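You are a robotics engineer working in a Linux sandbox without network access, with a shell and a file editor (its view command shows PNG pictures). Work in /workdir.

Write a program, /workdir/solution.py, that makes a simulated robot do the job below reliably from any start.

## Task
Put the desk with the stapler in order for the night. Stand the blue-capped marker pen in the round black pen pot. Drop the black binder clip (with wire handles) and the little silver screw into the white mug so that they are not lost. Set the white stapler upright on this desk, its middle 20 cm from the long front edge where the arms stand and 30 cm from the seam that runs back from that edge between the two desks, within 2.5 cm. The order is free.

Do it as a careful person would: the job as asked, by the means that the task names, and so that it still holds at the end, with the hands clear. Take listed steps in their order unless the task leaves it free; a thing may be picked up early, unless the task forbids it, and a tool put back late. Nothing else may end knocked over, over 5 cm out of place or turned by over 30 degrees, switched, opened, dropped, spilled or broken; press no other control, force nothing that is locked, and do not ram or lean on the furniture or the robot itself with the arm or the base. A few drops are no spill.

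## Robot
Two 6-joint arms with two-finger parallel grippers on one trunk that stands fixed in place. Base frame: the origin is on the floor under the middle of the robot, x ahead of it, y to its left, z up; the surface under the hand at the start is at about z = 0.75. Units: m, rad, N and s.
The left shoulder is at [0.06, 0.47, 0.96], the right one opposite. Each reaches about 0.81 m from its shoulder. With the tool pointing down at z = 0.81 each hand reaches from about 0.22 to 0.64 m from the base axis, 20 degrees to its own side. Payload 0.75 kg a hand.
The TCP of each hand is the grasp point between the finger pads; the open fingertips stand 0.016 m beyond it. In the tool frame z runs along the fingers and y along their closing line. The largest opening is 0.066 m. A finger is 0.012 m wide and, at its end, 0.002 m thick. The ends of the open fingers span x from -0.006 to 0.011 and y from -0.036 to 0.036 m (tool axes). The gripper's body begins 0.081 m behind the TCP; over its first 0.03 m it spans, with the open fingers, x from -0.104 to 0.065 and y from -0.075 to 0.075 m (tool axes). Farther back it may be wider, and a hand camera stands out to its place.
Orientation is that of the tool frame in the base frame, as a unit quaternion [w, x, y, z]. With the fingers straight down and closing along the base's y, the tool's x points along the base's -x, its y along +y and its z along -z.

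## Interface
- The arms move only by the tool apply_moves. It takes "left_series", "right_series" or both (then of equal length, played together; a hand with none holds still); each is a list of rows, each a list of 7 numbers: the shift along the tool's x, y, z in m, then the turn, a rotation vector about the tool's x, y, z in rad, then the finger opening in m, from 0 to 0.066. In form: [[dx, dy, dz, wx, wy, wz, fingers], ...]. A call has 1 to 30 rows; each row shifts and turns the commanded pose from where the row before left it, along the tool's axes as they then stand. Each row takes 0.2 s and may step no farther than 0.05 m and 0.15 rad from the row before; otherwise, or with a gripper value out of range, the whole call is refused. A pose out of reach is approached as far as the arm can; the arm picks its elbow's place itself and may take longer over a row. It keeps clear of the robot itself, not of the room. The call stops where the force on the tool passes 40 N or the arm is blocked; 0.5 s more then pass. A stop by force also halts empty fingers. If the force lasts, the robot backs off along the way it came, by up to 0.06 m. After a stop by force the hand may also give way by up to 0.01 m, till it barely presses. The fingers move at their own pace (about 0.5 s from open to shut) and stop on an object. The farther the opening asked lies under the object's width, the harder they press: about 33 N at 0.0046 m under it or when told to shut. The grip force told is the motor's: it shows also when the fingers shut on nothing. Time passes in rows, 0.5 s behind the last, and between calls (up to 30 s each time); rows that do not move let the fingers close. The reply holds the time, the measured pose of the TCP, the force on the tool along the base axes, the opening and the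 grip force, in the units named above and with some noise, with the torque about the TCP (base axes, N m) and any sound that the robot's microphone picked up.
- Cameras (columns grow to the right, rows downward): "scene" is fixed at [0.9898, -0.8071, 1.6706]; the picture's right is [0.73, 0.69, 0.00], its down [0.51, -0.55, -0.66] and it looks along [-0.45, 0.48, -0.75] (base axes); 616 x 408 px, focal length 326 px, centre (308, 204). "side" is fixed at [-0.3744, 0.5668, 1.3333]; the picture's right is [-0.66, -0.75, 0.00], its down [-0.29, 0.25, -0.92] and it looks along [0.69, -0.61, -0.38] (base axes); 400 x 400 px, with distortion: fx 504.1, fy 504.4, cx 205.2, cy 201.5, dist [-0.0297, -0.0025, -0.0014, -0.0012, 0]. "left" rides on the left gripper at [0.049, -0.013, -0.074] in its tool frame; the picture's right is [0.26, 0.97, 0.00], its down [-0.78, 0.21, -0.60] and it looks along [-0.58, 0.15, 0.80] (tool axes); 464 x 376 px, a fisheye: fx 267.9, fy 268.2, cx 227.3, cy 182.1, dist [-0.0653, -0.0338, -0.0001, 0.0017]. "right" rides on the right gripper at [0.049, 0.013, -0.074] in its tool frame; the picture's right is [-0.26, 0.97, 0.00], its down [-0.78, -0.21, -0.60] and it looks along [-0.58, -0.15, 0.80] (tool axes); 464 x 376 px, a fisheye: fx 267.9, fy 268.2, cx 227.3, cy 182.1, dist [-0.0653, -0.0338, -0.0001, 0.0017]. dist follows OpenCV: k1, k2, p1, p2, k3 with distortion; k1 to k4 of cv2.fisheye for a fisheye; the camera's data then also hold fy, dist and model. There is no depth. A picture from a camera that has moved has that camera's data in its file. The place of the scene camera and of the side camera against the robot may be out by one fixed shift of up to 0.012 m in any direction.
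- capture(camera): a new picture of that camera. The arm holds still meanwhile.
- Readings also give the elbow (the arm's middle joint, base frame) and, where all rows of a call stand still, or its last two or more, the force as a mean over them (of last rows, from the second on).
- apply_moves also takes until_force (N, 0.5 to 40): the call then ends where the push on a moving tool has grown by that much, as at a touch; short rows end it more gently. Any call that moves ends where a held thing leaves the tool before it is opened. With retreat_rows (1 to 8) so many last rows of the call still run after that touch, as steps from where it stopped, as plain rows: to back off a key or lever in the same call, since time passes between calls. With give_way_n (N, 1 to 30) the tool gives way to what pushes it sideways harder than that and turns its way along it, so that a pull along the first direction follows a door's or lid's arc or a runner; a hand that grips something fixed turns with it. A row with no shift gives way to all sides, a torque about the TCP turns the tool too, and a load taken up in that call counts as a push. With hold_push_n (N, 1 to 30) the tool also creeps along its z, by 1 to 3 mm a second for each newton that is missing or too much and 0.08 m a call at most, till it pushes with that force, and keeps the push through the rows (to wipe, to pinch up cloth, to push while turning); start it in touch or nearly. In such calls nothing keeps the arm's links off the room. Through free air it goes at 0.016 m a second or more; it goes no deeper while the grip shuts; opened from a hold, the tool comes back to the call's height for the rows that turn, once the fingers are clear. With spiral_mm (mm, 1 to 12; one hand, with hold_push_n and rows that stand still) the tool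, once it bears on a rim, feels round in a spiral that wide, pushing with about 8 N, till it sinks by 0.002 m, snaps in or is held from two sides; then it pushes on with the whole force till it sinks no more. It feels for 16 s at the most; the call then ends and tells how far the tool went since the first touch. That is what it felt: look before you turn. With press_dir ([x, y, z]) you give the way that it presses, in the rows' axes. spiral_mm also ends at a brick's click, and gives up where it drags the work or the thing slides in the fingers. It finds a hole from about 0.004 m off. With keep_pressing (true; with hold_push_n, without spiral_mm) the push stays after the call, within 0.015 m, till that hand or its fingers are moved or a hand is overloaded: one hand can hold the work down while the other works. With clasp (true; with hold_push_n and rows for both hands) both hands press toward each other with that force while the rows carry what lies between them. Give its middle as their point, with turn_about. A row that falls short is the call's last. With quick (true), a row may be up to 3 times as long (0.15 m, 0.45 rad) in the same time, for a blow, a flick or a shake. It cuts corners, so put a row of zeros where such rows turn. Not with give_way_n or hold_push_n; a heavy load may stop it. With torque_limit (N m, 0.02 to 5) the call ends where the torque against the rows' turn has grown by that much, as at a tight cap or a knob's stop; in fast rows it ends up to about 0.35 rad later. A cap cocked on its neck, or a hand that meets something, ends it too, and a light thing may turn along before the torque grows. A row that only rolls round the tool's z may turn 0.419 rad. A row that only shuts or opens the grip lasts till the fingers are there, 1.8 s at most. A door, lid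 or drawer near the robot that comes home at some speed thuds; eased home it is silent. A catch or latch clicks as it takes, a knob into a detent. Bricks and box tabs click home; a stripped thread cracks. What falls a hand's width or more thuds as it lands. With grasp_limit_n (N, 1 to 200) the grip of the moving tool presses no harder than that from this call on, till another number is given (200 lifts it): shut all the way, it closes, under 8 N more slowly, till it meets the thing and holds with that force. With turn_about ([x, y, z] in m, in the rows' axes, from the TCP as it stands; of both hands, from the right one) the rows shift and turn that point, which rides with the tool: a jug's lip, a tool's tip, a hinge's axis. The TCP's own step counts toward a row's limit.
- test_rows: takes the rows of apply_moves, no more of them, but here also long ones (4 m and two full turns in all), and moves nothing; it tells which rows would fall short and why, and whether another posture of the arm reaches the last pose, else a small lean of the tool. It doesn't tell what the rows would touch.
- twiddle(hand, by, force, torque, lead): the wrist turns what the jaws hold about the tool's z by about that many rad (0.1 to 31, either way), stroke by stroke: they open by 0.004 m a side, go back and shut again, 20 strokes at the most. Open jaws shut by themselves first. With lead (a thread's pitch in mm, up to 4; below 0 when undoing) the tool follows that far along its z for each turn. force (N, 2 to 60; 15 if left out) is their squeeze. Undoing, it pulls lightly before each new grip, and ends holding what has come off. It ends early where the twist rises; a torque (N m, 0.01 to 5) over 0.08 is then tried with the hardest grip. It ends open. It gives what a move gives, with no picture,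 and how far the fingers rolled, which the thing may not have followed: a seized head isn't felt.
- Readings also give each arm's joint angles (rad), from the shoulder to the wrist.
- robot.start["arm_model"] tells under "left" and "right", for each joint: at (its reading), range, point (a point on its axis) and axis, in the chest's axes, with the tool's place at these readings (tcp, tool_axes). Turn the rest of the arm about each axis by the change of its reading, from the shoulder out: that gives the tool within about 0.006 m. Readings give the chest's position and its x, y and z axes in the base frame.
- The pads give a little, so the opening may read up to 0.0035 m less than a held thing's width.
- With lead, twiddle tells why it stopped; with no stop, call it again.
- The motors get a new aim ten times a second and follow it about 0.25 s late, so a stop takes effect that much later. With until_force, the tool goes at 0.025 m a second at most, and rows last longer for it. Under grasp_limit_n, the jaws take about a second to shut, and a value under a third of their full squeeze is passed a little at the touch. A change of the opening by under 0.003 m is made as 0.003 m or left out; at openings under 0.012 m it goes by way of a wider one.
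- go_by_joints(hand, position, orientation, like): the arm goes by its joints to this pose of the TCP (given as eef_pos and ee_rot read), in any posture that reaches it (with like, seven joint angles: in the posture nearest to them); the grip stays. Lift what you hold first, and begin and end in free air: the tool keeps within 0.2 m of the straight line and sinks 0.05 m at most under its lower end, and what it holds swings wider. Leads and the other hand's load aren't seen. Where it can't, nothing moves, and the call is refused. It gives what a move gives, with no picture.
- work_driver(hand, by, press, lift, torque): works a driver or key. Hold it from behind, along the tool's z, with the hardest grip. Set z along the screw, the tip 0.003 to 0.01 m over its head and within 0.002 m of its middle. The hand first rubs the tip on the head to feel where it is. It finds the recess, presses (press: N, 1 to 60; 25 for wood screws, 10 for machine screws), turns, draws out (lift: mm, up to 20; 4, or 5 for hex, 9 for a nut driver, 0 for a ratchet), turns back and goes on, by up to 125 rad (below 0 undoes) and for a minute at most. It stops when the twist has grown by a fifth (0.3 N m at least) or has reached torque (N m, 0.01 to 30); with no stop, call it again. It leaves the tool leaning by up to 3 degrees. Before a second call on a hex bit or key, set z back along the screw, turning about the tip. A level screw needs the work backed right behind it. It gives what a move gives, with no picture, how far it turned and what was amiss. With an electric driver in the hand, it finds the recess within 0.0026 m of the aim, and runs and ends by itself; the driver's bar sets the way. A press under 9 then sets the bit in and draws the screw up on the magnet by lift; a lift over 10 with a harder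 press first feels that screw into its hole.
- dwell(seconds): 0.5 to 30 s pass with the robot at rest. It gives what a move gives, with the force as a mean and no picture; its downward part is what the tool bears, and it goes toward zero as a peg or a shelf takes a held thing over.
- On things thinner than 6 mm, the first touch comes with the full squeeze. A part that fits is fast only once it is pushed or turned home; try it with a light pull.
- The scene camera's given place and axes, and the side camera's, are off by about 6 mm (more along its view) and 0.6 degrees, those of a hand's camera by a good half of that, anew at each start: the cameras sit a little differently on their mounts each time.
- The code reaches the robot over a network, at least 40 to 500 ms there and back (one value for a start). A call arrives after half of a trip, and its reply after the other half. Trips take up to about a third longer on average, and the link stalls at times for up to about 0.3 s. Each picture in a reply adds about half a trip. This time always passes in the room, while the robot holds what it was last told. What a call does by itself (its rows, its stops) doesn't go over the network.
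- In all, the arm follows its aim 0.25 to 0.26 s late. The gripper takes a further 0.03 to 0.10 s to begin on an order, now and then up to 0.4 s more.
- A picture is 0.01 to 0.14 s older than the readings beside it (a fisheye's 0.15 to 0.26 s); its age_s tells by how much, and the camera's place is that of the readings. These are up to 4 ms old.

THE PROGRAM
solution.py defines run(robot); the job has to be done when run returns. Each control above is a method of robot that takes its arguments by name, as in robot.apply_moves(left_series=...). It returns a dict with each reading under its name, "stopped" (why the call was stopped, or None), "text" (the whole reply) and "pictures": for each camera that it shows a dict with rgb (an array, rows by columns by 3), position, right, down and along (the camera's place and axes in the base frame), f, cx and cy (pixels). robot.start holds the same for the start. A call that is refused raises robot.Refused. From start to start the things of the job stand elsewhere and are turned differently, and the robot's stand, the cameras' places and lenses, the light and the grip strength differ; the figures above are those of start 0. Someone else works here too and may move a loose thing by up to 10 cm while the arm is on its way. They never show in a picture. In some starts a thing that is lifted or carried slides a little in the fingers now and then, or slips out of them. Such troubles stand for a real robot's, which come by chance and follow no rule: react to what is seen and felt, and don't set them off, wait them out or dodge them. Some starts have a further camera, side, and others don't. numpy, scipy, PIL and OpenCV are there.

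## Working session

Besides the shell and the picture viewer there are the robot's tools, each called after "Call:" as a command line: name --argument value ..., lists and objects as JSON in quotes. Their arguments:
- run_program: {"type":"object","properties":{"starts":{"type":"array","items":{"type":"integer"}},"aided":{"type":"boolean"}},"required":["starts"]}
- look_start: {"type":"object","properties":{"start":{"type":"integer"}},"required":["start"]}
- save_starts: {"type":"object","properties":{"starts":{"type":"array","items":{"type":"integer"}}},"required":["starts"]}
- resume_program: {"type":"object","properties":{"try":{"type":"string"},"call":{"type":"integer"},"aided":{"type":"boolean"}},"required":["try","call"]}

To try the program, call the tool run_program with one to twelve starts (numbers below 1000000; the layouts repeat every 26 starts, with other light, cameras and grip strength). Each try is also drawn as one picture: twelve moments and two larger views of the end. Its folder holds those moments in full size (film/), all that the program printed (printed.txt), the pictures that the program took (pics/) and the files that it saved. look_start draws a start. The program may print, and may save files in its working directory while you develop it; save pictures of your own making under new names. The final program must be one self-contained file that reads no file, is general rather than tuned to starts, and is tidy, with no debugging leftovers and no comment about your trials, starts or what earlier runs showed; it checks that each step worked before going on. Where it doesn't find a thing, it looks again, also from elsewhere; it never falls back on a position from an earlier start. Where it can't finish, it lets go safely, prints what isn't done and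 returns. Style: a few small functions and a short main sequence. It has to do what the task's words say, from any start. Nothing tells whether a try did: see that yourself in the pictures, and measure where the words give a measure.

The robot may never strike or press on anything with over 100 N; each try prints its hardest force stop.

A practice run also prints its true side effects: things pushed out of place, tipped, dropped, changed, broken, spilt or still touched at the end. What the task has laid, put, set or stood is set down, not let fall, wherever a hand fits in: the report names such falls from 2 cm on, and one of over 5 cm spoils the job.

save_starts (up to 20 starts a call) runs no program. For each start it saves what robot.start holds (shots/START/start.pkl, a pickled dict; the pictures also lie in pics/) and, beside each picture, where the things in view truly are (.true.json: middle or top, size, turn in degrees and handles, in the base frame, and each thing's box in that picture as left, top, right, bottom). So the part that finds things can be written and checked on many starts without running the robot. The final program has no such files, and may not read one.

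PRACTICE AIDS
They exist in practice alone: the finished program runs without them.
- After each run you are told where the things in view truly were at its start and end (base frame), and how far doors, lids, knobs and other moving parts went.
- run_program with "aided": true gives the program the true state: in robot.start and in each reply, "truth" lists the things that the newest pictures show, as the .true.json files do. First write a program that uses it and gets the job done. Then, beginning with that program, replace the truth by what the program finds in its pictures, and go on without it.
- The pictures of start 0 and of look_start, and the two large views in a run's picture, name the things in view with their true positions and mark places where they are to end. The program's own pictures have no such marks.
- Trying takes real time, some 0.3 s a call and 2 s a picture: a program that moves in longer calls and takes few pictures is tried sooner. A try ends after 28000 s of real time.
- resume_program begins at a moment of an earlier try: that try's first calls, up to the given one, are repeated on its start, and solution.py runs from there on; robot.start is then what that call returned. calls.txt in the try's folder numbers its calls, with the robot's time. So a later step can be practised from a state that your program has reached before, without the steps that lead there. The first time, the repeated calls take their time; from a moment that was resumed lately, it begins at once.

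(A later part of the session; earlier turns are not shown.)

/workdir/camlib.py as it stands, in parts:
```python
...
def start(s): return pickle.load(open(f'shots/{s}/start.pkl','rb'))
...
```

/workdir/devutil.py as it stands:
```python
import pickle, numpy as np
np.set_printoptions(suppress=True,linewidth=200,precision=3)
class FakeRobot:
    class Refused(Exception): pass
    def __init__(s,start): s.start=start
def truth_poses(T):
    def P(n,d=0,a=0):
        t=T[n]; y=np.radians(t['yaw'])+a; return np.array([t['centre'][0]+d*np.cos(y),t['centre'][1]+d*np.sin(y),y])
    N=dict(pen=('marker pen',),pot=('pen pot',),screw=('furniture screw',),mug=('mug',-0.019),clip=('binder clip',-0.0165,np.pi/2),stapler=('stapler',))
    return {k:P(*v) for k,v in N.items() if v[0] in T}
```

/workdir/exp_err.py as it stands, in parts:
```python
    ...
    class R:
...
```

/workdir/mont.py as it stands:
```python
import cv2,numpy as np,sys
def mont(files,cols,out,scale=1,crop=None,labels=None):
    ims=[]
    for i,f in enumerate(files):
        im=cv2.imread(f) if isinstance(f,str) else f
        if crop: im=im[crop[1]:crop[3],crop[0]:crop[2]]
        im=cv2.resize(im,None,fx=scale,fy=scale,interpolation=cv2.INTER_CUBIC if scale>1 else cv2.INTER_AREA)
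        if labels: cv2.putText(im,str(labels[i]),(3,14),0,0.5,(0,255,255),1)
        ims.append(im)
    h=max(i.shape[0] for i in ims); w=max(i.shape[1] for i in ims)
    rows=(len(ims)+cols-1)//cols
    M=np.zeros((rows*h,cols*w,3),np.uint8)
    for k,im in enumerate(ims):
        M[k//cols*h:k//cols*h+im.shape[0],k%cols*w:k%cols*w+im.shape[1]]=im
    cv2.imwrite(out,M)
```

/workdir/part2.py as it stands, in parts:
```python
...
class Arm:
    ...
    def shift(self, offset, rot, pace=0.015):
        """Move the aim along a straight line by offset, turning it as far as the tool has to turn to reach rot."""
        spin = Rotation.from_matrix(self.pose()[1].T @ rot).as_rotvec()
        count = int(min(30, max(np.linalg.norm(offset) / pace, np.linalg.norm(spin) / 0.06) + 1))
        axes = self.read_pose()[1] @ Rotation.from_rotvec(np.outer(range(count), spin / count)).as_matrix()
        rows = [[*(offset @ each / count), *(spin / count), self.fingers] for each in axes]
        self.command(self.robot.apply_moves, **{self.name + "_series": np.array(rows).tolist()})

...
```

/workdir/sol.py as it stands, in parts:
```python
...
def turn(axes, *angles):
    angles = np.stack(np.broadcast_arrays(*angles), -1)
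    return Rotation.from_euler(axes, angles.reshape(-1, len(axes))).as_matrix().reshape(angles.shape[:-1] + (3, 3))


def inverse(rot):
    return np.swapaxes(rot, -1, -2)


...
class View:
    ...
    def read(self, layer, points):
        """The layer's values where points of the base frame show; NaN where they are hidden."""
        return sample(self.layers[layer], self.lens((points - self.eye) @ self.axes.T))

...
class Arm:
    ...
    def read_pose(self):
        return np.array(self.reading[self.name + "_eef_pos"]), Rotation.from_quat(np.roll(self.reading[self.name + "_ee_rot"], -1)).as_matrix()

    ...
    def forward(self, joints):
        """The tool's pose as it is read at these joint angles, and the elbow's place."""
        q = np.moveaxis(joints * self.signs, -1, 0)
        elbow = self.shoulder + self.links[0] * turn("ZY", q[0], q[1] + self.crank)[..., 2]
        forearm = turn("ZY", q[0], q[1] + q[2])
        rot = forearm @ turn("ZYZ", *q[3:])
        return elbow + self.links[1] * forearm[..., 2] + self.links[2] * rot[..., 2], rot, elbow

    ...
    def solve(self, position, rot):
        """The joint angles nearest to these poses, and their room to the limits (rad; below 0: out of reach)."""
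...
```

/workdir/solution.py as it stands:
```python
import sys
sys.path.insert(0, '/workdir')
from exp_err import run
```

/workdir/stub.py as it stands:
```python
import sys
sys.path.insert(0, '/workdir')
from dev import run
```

```bash
cd /workdir && cat > t22.py <<'E'
import pickle,sys,sol,camlib
from devutil import *
from scipy.spatial.transform import Rotation as R
from scipy.optimize import least_squares
a=sol.Arm(FakeRobot(camlib.start(0)),'left')
def load(run):
    rows=[]
    for d in pickle.load(open(f'runs/{run}/err.pkl','rb')):
        T={t['name']:t for t in d['truth'] or []}
        if not {'stapler','stapler arm'}<=set(T): continue
        s=T['stapler arm']; y=np.array(s['axis'],float); y/=np.linalg.norm(y); x=np.array(s['handles'][0])-s['pivot']; x-=y*(x@y); x/=np.linalg.norm(x)
        a.reading=d['reading']; p,r=a.read_pose()
        rows.append((a.joints(),p,r,(np.array(s['centre'])+T['stapler']['centre']+np.array(s['pivot'])+s['handles'][0])/4,np.c_[x,y,np.cross(x,y)]))
    return [np.array(c) for c in zip(*rows)]
def axes(J):
    q=(J*a.signs).T; Z=np.array([0,0,1.]); Y=np.array([0,1.,0])
    r0=sol.turn('Z',q[0]); f=sol.turn('ZY',q[0],q[1]+q[2]); r4=f@sol.turn('Z',q[3]); p,r,e=a.forward(J); w=p-a.links[2]*r[:,:,2]
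    A=np.stack([r0@Z,r0@Y,r0@Y,f@Z,r4@Y,r@Z],1)*a.signs[:,None]; P=np.stack([a.shoulder+0*e,a.shoulder+0*e,e,w,w,w],1)
    return A,P,p,r,e,w
def gravity(J):
    A,P,p,r,e,w=axes(J); g=np.array([0,0,-9.8]); tau=np.zeros((len(J),6))
    for m,c,upto in ((0.8,(a.shoulder+e)/2,2),(0.8,(e+w)/2,4),(0.7,p-0.11*r[:,:,2]+0.005*r[:,:,0],6)):
        tau[:,:upto]+=np.einsum('nji,nji->nj',A,np.cross(c[:,None]-P,m*g))[:,:upto]
    return tau
if __name__=='__main__':
    J,P,Rr,TP,TR=load(sys.argv[1]); print(len(J))
    H0=R.from_matrix(sol.inverse(Rr)@TR).mean().as_matrix(); h0=np.einsum('nji,nj->ni',Rr,TP-P).mean(0); tau=gravity(J); A,PP,*_=axes(J)
    def fit(name,n,model):
        def res(z):
            w,t=model(z[6:]); rot=R.from_rotvec(w).as_matrix()@Rr
            return np.c_[R.from_matrix(TR@sol.inverse(rot@H0@R.from_rotvec(z[:3]).as_matrix())).as_rotvec()*57.3,(TP-P-t-rot@(h0+z[3:6]))*500]
        r=least_squares(lambda z:np.r_[res(z).ravel(),z[6:]*3],np.zeros(6+n)); e=res(r.x)
        print(name,np.degrees(r.x[6:]).round(1),'\n    rms deg',np.sqrt((e[:,:3]**2).mean(0)).round(2),'mm',2*np.sqrt((e[:,3:]**2).mean(0)).round(1)); return e
    def joints(d,move=True):
        d=d+0*J; return np.einsum('nj,nji->ni',d,A),np.einsum('nj,nji->ni',d,np.cross(A,P[:,None]-PP))*move
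    fit('none',0,lambda z:(0*P,0*P))
    fit('wrist about tcp',3,lambda z:joints(np.r_[0,0,0,z],False))
    fit('all about tcp',6,lambda z:joints(z,False))
    fit('all true',6,lambda z:joints(z))
    fit('all true+sag',10,lambda z:joints(z[:6]+np.r_[0,z[6:],0]*tau))
    e=fit('about tcp+sag',10,lambda z:joints(z[:6]+np.r_[0,z[6:],0]*tau,False))
    def two(z): return joints(z[:6]+np.r_[0,z[6:10],0]*tau)[0],joints(z[10:16]+np.r_[0,z[16:20],0]*tau)[1]
    e=fit('separate',20,two)
E
python t22.py 011_start9
```

```text
48
none [] 
    rms deg [2.02 2.73 1.03] mm [3.2 5.6 4.2]
wrist about tcp [3.2 1.3 4.2] 
    rms deg [0.41 0.51 0.4 ] mm [3.2 5.6 4.4]
all about tcp [-0.5 -0.3 -0.3  3.3  1.6 -4. ] 
    rms deg [0.34 0.4  0.28] mm [3.2 5.6 4.4]
all true [-1.5  0.1 -0.7  2.9  1.7 -3.9] 
    rms deg [0.46 0.5  0.37] mm [1.2 1.6 1.2]
all true+sag [-1.5  0.6 -1.   2.9  1.8  1.7 -0.1  0.1  0.1 -0.2] 
    rms deg [0.47 0.47 0.37] mm [1.2 1.6 1.2]
about tcp+sag [-0.6 -0.2 -0.2  3.3  1.5 -4.  -0.  -0.   0.2 -0.3] 
    rms deg [0.35 0.39 0.28] mm [3.2 5.6 4.4]
separate [ -0.8  -0.2  -0.2   3.3   1.7  -3.   -0.   -0.    0.2  -0.2  -1.4   0.2  -1.6   2.6   1.6 -10.4  -0.    0.3   0.7   0.5] 
    rms deg [0.34 0.36 0.29] mm [1.  1.6 1.2]
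```

Call:
resume_program --try "010_start1" --call 331 --aided true

```text
start 1: the program ran to its end; ended at 505 s after 107 calls; force stops 0; side effects: stapler tipped; stapler is still touched; picture: runs/012_start1/film.png
truly, at the start (base frame, m): marker pen middle [0.261, -0.16, 0.759], turned -126.0 degrees; pen pot middle [0.479, -0.148, 0.799], turned 90.0 degrees; furniture screw middle [0.404, 0.201, 0.756], turned -28.0 degrees; mug middle [0.576, 0.278, 0.797], turned -12.0 degrees; binder clip middle [0.462, 0.131, 0.758], turned -125.0 degrees; stapler middle [0.617, 0.092, 0.763], turned -81.0 degrees; front right desk top [0.44, -0.15, 0.75], turned -90.0 degrees; stapler arm middle [0.617, 0.091, 0.792], turned to 0.0 degrees (shut 0.0, open 7.0); staple magazine middle [0.616, 0.094, 0.771], turned to -0.0 degrees (shut 0.0, open 6.0)
truly, at the end (base frame, m): marker pen middle [0.481, -0.141, 0.822], turned -53.0 degrees; pen pot middle [0.479, -0.148, 0.799], turned 90.0 degrees; furniture screw middle [0.553, 0.303, 0.761], turned -107.0 degrees; mug middle [0.576, 0.278, 0.797], turned -12.0 degrees; binder clip middle [0.558, 0.273, 0.782], turned 94.0 degrees; stapler middle [0.485, 0.24, 0.968], turned -42.0 degrees; front right desk top [0.44, -0.15, 0.75], turned -90.0 degrees; stapler arm middle [0.466, 0.257, 0.953], turned to -0.0 degrees (shut 0.0, open 7.0); ball head thumb screw middle [0.696, 0.189, 0.768], turned to 0.0 degrees (shut 0.0, open 180.0); camera ball head middle [0.694, 0.161, 0.767], turned -90.0 degrees; ball head camera plate middle [0.717, 0.142, 0.767], turned to -0.0 degrees (shut 0.0, open 120.0); phone stand cradle middle [0.708, 0.062, 0.787], turned to 0.0 degrees (shut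 0.0, open 50.0); phone stand middle [0.704, 0.059, 0.76], turned -81.0 degrees
truly, parts that move: stapler arm turns from 0 (shut) to 7 (open) degrees: 0 at the start, 0 to 0 on the way, -0 at the end; staple magazine turns from 0 (shut) to 6 (open) degrees: -0 at the start, -0 to -0 on the way, -0 at the end; ball head thumb screw turns from 0 (shut) to 180 (open) degrees: 0 at the start, 0 to 0 on the way, 0 at the end; phone stand cradle turns from 0 (shut) to 50 (open) degrees: 0 at the start, 0 to 0 on the way, 0 at the end; ball head camera plate turns from 0 (shut) to 120 (open) degrees: -0 at the start, -0 to -0 on the way, -0 at the end; clamp jaw slides from 0 (shut) to 32 (open) mm: -0 at the start, -0 to -0 on the way, -0 at the end
48
```

```bash
cd /workdir && cat gt2.py | head -60; ls runs/00[2-5]*/gt.pkl; grep -h slack runs/0*/trace.txt | cut -c1-60 | paste - - | sort | uniq | head -20
```

```text
from gt import *
import json
def fingers(L,h):
    m=np.max([l['c']['pictures'][h]['rgb'].mean(2) for l in L if l['h']==h],0); return cv2.erode((m>0.62*np.percentile(m,80)).astype(np.uint8),np.ones((7,7))).astype(np.float32)
def things(st,L):
    T={t['name']:t for t in st['truth']}
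    for l in L:
        for t in l['c'].get('truth',[]): T.setdefault(t['name'],t)
    return T
def dirv(t): a=np.radians(t['yaw']); return np.array([np.cos(a),np.sin(a),0])
if __name__=='__main__':
  for run in sys.argv[1:]:
    st,L=pickle.load(open(f'runs/{run}/log.pkl','rb')); T=things(st,L)
    xb=T['front right desk']['top'][0]+0.31; ys=T['front right desk']['top'][1]+0.6
    mug=T['mug']['centre']-0.019*dirv(T['mug']); mug[2]=0.844; pot=np.array(T['pen pot']['centre']); pot[2]=0.846
    pen=np.array(T['marker pen']['centre']); pd=dirv(T['marker pen'])
    curves=[(*line([0.22,ys,0.75],[1.2,ys,0.75],80),1,1),(*line([xb,ys-0.16,0.75],[xb,ys+0.16,0.75],30),1,1),(*circle(mug,0.037),-1,0.7),(*circle(pot,0.038),1,0.7)]
    M={h:fingers(L,h) for h in ('left','right')}
    out=[];ims=[]
    for l in L:
        p=l['c']['pictures'][l['h']]; mask=M[l['h']]
        g=p['rgb'].mean(2).astype(np.float32); f=p['rgb'].astype(np.float32)
        blue=cv2.GaussianBlur(np.clip(np.log((f[...,2]+10)/(f[...,0]+10))-0.25,0,0.4),(0,0),1.5)*mask
        bp=np.array([pen+pd*a for a in (0.025,0.04,0.055,0.062,-0.064,-0.064)])
        def S(x,HH,w):
            q=moved(p,x); return score(q,HH,mask,curves,w)+8*map_coordinates(blue,project(q,bp)[:,::-1].T,order=1).sum()
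        H=ridge(g,2.5)
        G=np.radians(np.arange(-6,6.1,1.5)); c=[(S(np.array([a,b,d,0,0,0]),H,0.02),a,b,d) for a in G for b in G for d in G]
        c.sort(reverse=True); best=None
        H1=ridge(g,1.2)
        for cc in c[:5]:
            x=np.r_[cc[1:],0,0,0]; sc=np.array([0.01]*3+[0.003]*3)
            for HH,w in ((H,0.03),(H1,0.15)):
                r=minimize(lambda z:-S(z*sc,HH,w)+0.05*(z[3:]**2).sum(),x/sc,method='Nelder-Mead',options=dict(initial_simplex=x/sc+np.vstack([np.zeros(6),np.eye(6)*0.7]),xatol=0.02,fatol=0.01)); x=r.x*sc
            if best is None or r.fun<best[0]: best=(r.fun,x)
        x=best[1]; q=moved(p,x)
        nvis=[(map_coordinates(mask,project(q,c[0])[:,::-1].T,order=0)).sum() for c in curves]
        out.append((best[0],x,nvis))
        tp,tR=pose(l['r'],l['h']); dR=Rot.from_rotvec(x[:3]).as_matrix(); tt=q['position']+dR@(tp-p['position'])
        if best[0]<-60: print(len(out)-1,l['h'][0],round(best[0]),'q6 %5.2f'%l['q'][5],'B',np.degrees(x[:3]).round(1),'T',np.degrees(tR.T@x[:3]).round(1),'tcp',((tt-tp)*1e3).round(0))
    pickle.dump(out,open(f'runs/{run}/gt.pkl','wb'))
runs/003_start1/gt.pkl
runs/003_start27/gt.pkl
runs/003_start53/gt.pkl
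runs/005_start2/gt.pkl
runs/005_start3/gt.pkl
runs/005_start4/gt.pkl
runs/005_start6/gt.pkl
slack (-10,-0,-4) mount (26,13,-46)	slack (-0,-28,47) mount (-28,-23,67)
slack (-10,0,-3) mount (27,13,-48)	slack (-2,-20,47) mount (-27,-23,67)
slack (-12,-11,9) mount (-5,51,21)	slack (-22,5,-32) mount (-2,-3,47)
slack (-13,-11,10) mount (-6,51,22)	slack (-21,3,-33) mount (-2,-3,48)
slack (-14,-13,10) mount (-6,52,22)	slack (-22,-7,-34) mount (-3,-3,49)
slack (-16,-13,10) mount (-5,52,22)	slack (-22,-4,-32) mount (-3,-3,49)
slack (-16,-14,10) mount (-6,51,22)	slack (-24,-6,-33) mount (-3,-3,49)
slack (-18,-7,23) mount (27,39,1)	slack (21,7,-12) mount (16,11,7)
slack (-22,7,44) mount (21,12,-46)	slack (-24,35,-22) mount (16,-7,8)
slack (-49,10,-9) mount (-14,51,34)	slack (-55,-7,28) mount (31,6,-28)
slack (16,24,-42) mount (21,13,-11)	slack (32,14,42) mount (-21,-15,20)
slack (32,14,16) mount (12,3,-32)	slack (-5,2,-11) mount (-6,-26,32)
slack (37,26,-14) mount (22,-7,4)	slack (5,6,21) mount (-19,11,-12)
```

```bash
cd /workdir && cp stub.py solution.py && cat > t23.py <<'E'
from t22 import *
for run in sys.argv[1:]:
    J,P,Rr,TP,TR=load(run); print(run,len(J))
    H0=R.from_matrix(sol.inverse(Rr)@TR).mean().as_matrix(); h0=np.einsum('nji,nj->ni',Rr,TP-P).mean(0); tau=gravity(J)
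    def fit(name,n,model,show=None):
        def res(z):
            p,rot=model(z[6:])
            return np.c_[R.from_matrix(TR@sol.inverse(rot@H0@R.from_rotvec(z[:3]).as_matrix())).as_rotvec()*57.3/0.35,(TP-p-rot@(h0+z[3:6]))*1000/0.7]
        r=least_squares(lambda z:np.r_[res(z).ravel(),z[6:]*10],np.zeros(6+n),loss='soft_l1'); e=res(r.x)
        print(' ',name,np.degrees(r.x[6:]).round(1),'| deg',0.35*np.sqrt((e[:,:3]**2).mean(0)).round(1),'mm',0.7*np.sqrt((e[:,3:]**2).mean(0)).round(1)); return r.x[6:],e
    F=lambda d:a.forward(J+d)[:2]
    fit('about tcp',5,lambda z:(P,F(np.r_[z,0])[1]))
    z,e=fit('true',5,lambda z:F(np.r_[z,0]))
    z,e=fit('true+shift(0.1deg=1.7mm)',8,lambda z:(F(np.r_[z[:5],0])[0]+z[5:],F(np.r_[z[:5],0])[1]))
    z,e=fit('true+shift+sag',12,lambda z:(F(np.r_[z[:5],0]+np.r_[0,z[8:],0]*tau)[0]+z[5:8],F(np.r_[z[:5],0]+np.r_[0,z[8:],0]*tau)[1]))
    z,e=fit('true+shift+backlash',12,lambda z:(F(np.r_[z[:5],0]+np.r_[0,z[8:],0]*np.tanh(tau/0.05))[0]+z[5:8],F(np.r_[z[:5],0]+np.r_[0,z[8:],0]*np.tanh(tau/0.05))[1]))
    z,e=fit('true+sag',9,lambda z:F(np.r_[z[:5],0]+np.r_[0,z[5:],0]*tau))
    z,e=fit('true+backlash',9,lambda z:F(np.r_[z[:5],0]+np.r_[0,z[5:],0]*np.tanh(tau/0.05)))
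    z,e=fit('wrist+shift',5,lambda z:(F(np.r_[0,0,0,z[:2],0])[0]+z[2:],F(np.r_[0,0,0,z[:2],0])[1]))
E
python t23.py 011_start9 012_start1; head -3 runs/010_start9/trace.txt | cut -c1-80; grep slack runs/010_start9/trace.txt runs/010_start1/trace.txt
```

```text
011_start9 48
  about tcp [-0.7 -0.3 -0.3  3.2  1.8] | deg [0.35  0.385 0.315] mm [3.29 5.6  4.34]
  true [-1.5  0.1 -0.7  2.9  1.8] | deg [0.42  0.525 0.385] mm [1.12 1.61 1.33]
  true+shift(0.1deg=1.7mm) [-0.9 -0.3 -0.2  3.   1.8  0.3  0.1 -0.1] | deg [0.385 0.42  0.28 ] mm [0.56 0.77 1.12]
  true+shift+sag [-0.9 -0.3  0.1  3.   1.8  0.3  0.1 -0.1  0.  -0.1 -0.  -0.2] | deg [0.385 0.42  0.28 ] mm [0.49 0.77 1.12]
  true+shift+backlash [-0.9 -0.2 -0.1  3.   1.8  0.3  0.1 -0.1 -0.2 -0.1 -0.  -0.1] | deg [0.385 0.42  0.28 ] mm [0.56 0.77 1.12]
  true+sag [-1.5  0.5 -0.7  2.9  1.8 -0.1 -0.  -0.1 -0.1] | deg [0.455 0.49  0.385] mm [1.05 1.68 1.19]
  true+backlash [-1.5  0.  -0.3  2.9  1.8  0.  -0.3 -0.   0. ] | deg [0.42  0.525 0.385] mm [1.12 1.68 1.33]
  wrist+shift [2.8 1.4 0.5 0.4 0.1] | deg [0.56  0.56  0.385] mm [1.96 1.4  1.12]
012_start1 48
  about tcp [ 0.8  0.2  0.2  0.3 -1.4] | deg [5.145 4.025 0.805] mm [2.94 4.27 6.93]
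  true [ 0.4 -0.6  0.6 -0.5 -1.2] | deg [5.39  4.305 0.77 ] mm [2.8  3.36 6.58]
  true+shift(0.1deg=1.7mm) [ 0.2 -0.8  1.  -0.5 -1.3  0.  -0.1  0.1] | deg [5.425 4.27  0.77 ] mm [2.59 3.22 6.58]
  true+shift+sag [ 0.3 -0.4  3.4 -0.7 -1.   0.  -0.2  0.4 -0.1 -0.8  3.3  3.6] | deg [5.32 4.2  0.84] mm [2.38 2.87 6.23]
  true+shift+backlash [ 0.2 -0.4  0.6 -0.6 -1.4  0.  -0.2  0.3 -0.4  0.6  0.4  0.2] | deg [5.39  4.235 0.77 ] mm [2.38 2.94 6.51]
  true+sag [ 0.5 -0.5  4.3 -0.6 -0.6 -0.  -1.3  1.1  2.4] | deg [5.355 4.27  0.84 ] mm [2.8  3.15 6.37]
  true+backlash [ 0.4 -0.3  0.2 -0.6 -1.1 -0.3  0.2  0.2  0.1] | deg [5.355 4.305 0.77 ] mm [2.66 3.22 6.58]
  wrist+shift [-0.4 -0.8 -0.1 -0.1  0.1] | deg [5.355 4.2   0.84 ] mm [2.66 3.5  6.86]
    #1 t2 go_by r n1 d(0,0,0) p (406,-284,1138) F (18,10,14) w 66.1  
    #2 t4 go_by r n1 d(0,0,0) p (276,-471,1134) F (10,1,11) w 66.1  
  swung to (276,-471,1134)
runs/010_start9/trace.txt:slack (32,14,16) mount (12,3,-32)
runs/010_start9/trace.txt:slack (-5,2,-11) mount (-6,-26,32)
runs/010_start1/trace.txt:slack (-12,-11,9) mount (-5,51,21)
runs/010_start1/trace.txt:slack (-22,5,-32) mount (-2,-3,47)
```

```bash
cd /workdir && cat > t24.py <<'E'
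from t22 import *
J,P,Rr,TP,TR=load('012_start1')
H=R.from_matrix(sol.inverse(Rr)@TR); w=np.degrees((H*H[0].inv()).as_rotvec())
print(w[:,1].round(0)); print((np.einsum('nji,nj->ni',Rr,TP-P)*1e3)[:,2].round(0))
E
python t24.py
```

```text
[ 0. -0.  2.  3.  3.  3.  6.  6.  6.  5.  7.  6.  6.  6.  7.  7.  5.  4.  4.  5.  4.  4.  5.  4.  4.  5.  4.  6.  5.  8.  8. 16. 18. 19. 19. 18. 18. 15. 15. 14. 12. 16. 16. 16. 17. 20. 20. 10.]
[ 7.  6.  8.  7. 10. 11. 14. 11. 12. 12. 11. 11. 11. 13. 12. 14. 15. 15. 16. 16. 15. 17. 23. 22. 22. 19. 18. 19. 19. 20. 23. 24. 25. 28. 29. 29. 32. 26. 25. 23. 20. 24. 27. 29. 32. 35. 32. 29.]
```

```bash
cd /workdir && cat > t25.py <<'E'
from t22 import *
J,P,Rr,TP,TR=load('011_start9')
H0=R.from_matrix(sol.inverse(Rr)@TR).mean().as_matrix(); h0=np.einsum('nji,nj->ni',Rr,TP-P).mean(0)
def res(z):
    p,rot,_=a.forward(J+np.r_[z[6:11],0]); p=p+z[11:14]
    return np.c_[R.from_matrix(TR@sol.inverse(rot@H0@R.from_rotvec(z[:3]).as_matrix())).as_rotvec()*57.3/0.35,(TP-p-rot@(h0+z[3:6]))*1000/0.7].ravel()
r=least_squares(res,np.zeros(14)); z=r.x; sd=np.sqrt(np.diag(np.linalg.inv(r.jac.T@r.jac)))
print(np.degrees(z[6:11]).round(2),np.degrees(sd[6:11]).round(2),(z[11:]*1e3).round(1),(sd[11:]*1e3).round(1))
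st=camlib.start(9); q0=np.delete(st['left_joint angles'],2); d=np.r_[z[6:11],0]
for n,q in [('start',q0),('model',np.delete(st['arm_model']['left']['at'],2)),('park',sol.PARK)]+[(p,a.solve(np.array(p),sol.DOWN)[0]) for p in ([0.3,0.2,0.78],[0.5,0.1,0.78],[0.45,0.4,0.78],[0.4,0.2,0.9])]:
    print(n,q.round(2),'err',((a.forward(q+d)[0]-a.forward(q)[0]+z[11:])*1e3).round(1))
print('fk vs read',(np.abs(a.forward(J)[0]-P)*1e3).max(0), ((a.forward(J)[0]-P)*1e3).mean(0))
E
python t25.py
cat > t26.py <<'E'
from t22 import *
for run in ('003_start1','003_start27','003_start53','005_start2','005_start3','005_start4','005_start6'):
    st,L=pickle.load(open(f'runs/{run}/log.pkl','rb')); G=pickle.load(open(f'runs/{run}/gt.pkl','rb'))
    for h in ('left','right'):
        a=sol.Arm(FakeRobot(st),h); rows=[]
        for l,(sc,x,nv) in zip(L,G):
            if l['h']!=h or sc>-55: continue
            rows.append((np.delete(l['r'][h+'_joint angles'],2),x[:3],x[3:]))
        if len(rows)<5: continue
        J,W,D=map(np.array,zip(*rows)); p0,r0,_=a.forward(J)
        def res(z):
            p,r,_=a.forward(J+z[:6]); 
            return np.r_[np.c_[(R.from_matrix(r@sol.inverse(r0)).as_rotvec()-W)*57.3/0.5,(p+z[6:9]+r@(a.mount+z[9:])-p0-r0@a.mount-D)*1e3/2.5].ravel(),z[:6]/0.05,z[6:9]/0.01,z[9:]/0.003]
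        r=least_squares(res,np.zeros(12),loss='soft_l1'); z=r.x; q0=a.joints()
        print(run,h[0],len(J),np.degrees(z[:6]).round(1),'shift',(z[6:9]*1e3).round(0),'fk err at start',((a.forward(q0+z[:6])[0]-a.forward(q0)[0])*1e3).round(0))
E
python t26.py
```

```text
[-0.91 -0.31 -0.17  2.95  1.77] [0.04 0.06 0.07 0.04 0.07] [ 5.1  2.5 -1.3] [0.3 0.3 0.5]
start [ 0.86  0.01  1.27 -0.    1.86  0.86] err [-2.6  4.9  1.8]
model [ 0.86  0.01  1.27 -0.    1.86  0.86] err [-2.6  4.9  1.8]
park [ 0.   -0.5   1.8   0.    1.75  0.  ] err [-1.6 -4.2  0.5]
[0.3, 0.2, 0.78] [ 0.84  0.4   2.06 -0.    0.68  0.84] err [1.9 4.6 1.4]
[0.5, 0.1, 0.78] [0.7  1.02 0.84 0.   1.28 0.7 ] err [1.3 4.5 3. ]
[0.45, 0.4, 0.78] [0.18 0.48 1.91 0.   0.75 0.18] err [1.3 2.2 1.7]
[0.4, 0.2, 0.9] [ 0.67  0.35  1.63 -0.    1.16  0.67] err [-0.3  3.3  2.2]
fk vs read [0.819 0.69  0.825] [ 0.363 -0.052 -0.274]Traceback (most recent call last):
  File "/workdir/t26.py", line 6, in <module>
    for l,(sc,x,nv) in zip(L,G):
          ^^^^^^^^^
ValueError: too many values to unpack (expected 3)
```

```bash
cd /workdir && sed -i "s/for run in ('003_start1','003_start27','003_start53',/for run in (/" t26.py && python t26.py 2>&1 | tail -12; python - <<'E'
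import pickle
G=pickle.load(open('/workdir/runs/003_start1/gt.pkl','rb')); print(len(G),G[0])
L=pickle.load(open('/workdir/runs/005_start2/log.pkl','rb'))[1]; print(len(L))
E
```

```text
005_start2 l 27 [-0.2  0.6 -0.3  1.4  2.7 -4.5] shift [9. 2. 1.] fk err at start [-7.  3. -2.]
005_start2 r 5 [-0.3 -0.1 -0.1  2.5  1.5  3. ] shift [ 9. -4. -4.] fk err at start [-8. -1.  2.]
005_start3 l 24 [ 0.3  0.5 -0.5 -0.4  0.3  0.4] shift [-0.  4. -1.] fk err at start [ 1. -1. -1.]
005_start4 l 27 [ 0.3  0.6 -0.4 -1.5  0.8  4.9] shift [3. 0. 3.] fk err at start [ 1.  4. -1.]
005_start6 l 26 [ 0.5  1.5 -0.4 -1.6 -0.   3.1] shift [ 3. -4.  6.] fk err at start [ 6. -3. -7.]
005_start6 r 8 [-0.9 -1.7  1.6  2.8  1.4 -2.4] shift [13.  2. -9.] fk err at start [-8. -8.  7.]
34 [ 0.00746384 -0.01300362  0.02858064  0.00533387 -0.0010168   0.00309292]
44
```

```bash
cd /workdir && for r in 010_start1 010_start9; do awk '/look 29 /,/RETRY/' runs/$r/trace.txt | paste - - | cut -c1-130 | tail -12; done; python - <<'E'
import pickle,numpy as np
L=pickle.load(open('/workdir/runs/005_start2/log.pkl','rb'))[1]; print([k for k in L[0]['c'] if 'joint' in k])
for r,ns in (('010_start1',range(200,250)),('010_start9',range(205,260))):
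    C=pickle.load(open(f'/workdir/runs/{r}/calls.pkl','rb'))
    t=open(f'/workdir/runs/{r}/trace.txt').read(); n=int(t[:t.index('RETRY in pick')].rsplit('    #',2)[1].split()[0])
    print(r,n,[c[3]['left_joint angles'] for c in C if c[0]==n])
E
python sv.py 010_start1 29 45 && cp v/a.png v/b1.png && python sv.py 010_start9 29 45 && python -c "
from mont import mont
mont(['v/b1.png','v/a.png'],2,'v/c.png',crop=(0,0,928,376))"
```

```text
    # miss (6,-8,21)	    #250 t300 apply l n2 d(-2,-0,6) p (606,129,825) F (-27,13,3) w 52.0  
    # miss (23,-8,23)	    #251 t300 apply l n2 d(-2,1,6) p (609,125,821) F (-28,13,3) w 52.0  
    # miss (13,-3,20)	    #252 t302 apply l n2 d(-1,0,6) p (610,121,817) F (-29,13,3) w 52.0  
    # miss (11,-4,20)	    #253 t302 apply l n2 d(-1,-0,6) p (612,117,814) F (-29,14,3) w 52.0  
    # miss (7,-1,9)	    #254 t304 apply l n2 d(-3,1,6) p (614,113,810) F (-28,13,5) w 52.0  
    # miss (-7,-0,7)	    #255 t304 apply l n2 d(-1,-1,6) p (614,108,804) F (-28,14,4) w 52.0  
    # miss (-4,9,18)	    #256 t306 apply l n2 d(1,-1,6) p (614,106,800) F (-30,14,3) w 52.0  
    # miss (-2,-2,24)	  feel False off (0,-0,-2) herr (-0)
    #257 t307 apply l n2 d(-16,7,-21) p (616,107,798) F (35,-17,-7) w 52.0  	    # miss (-18,-11,-22)
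    #258 t308 apply l n2 d(5,-5,11) p (615,105,798) F (-15,7,-2) w 52.0  	    # miss (-12,1,-62)
    #259 t309 apply l n2 d(-2,1,-3) p (614,105,798) F (28,-13,-5) w 52.0  	    # miss (4,4,2)
  feel True off (0,-1,45) herr (-0)	RETRY in pick the fingers came down on something
    # miss (9,-2,22)	    #262 t402 apply l n2 d(2,-1,6) p (651,129,817) F (-24,13,3) w 51.9  
    # miss (9,6,19)	    #263 t404 apply l n2 d(1,-1,6) p (653,126,814) F (-24,13,2) w 51.9  
    # miss (14,-0,19)	    #264 t405 apply l n2 d(1,-1,6) p (655,122,809) F (-25,13,2) w 51.9  
    # miss (23,9,25)	    #265 t407 apply l n2 d(-2,-4,5) p (660,121,806) F (-27,12,4) w 51.9  
    # miss (6,-11,20)	    #266 t408 apply l n2 d(5,3,6) p (663,117,803) F (-28,16,3) w 51.9  
    # miss (-0,-7,10)	  feel False off (2,0,1) herr (6)
    #267 t409 apply l n2 d(-7,5,7) p (661,117,795) F (8,-3,4) w 51.9  	    # miss (22,-8,42)
    #268 t410 apply l n2 d(1,-7,-0) p (665,116,795) F (-27,13,4) w 51.9  	    # miss (-9,-0,5)
    #269 t412 apply l n2 d(11,-7,-14) p (664,116,794) F (20,-10,-4) w 51.9  	    # miss (-12,-0,-23)
    #270 t413 apply l n2 d(7,-2,-5) p (663,116,795) F (31,-16,-7) w 51.9  	    # miss (-8,3,-77)
    #271 t415 apply l n2 d(-1,-0,-0) p (663,116,794) F (31,-16,-7) w 51.9  	    # miss (2,2,12)
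  feel True off (1,-1,34) herr (6)	RETRY in pick the fingers came down on something
[]
010_start1 259 [[0.457, 1.147, 0.0, 0.634, 0.501, 1.04, -1.045]]
010_start9 271 [[0.48, 1.133, 0.0, 0.7, 0.271, 0.724, 2.049]]
```

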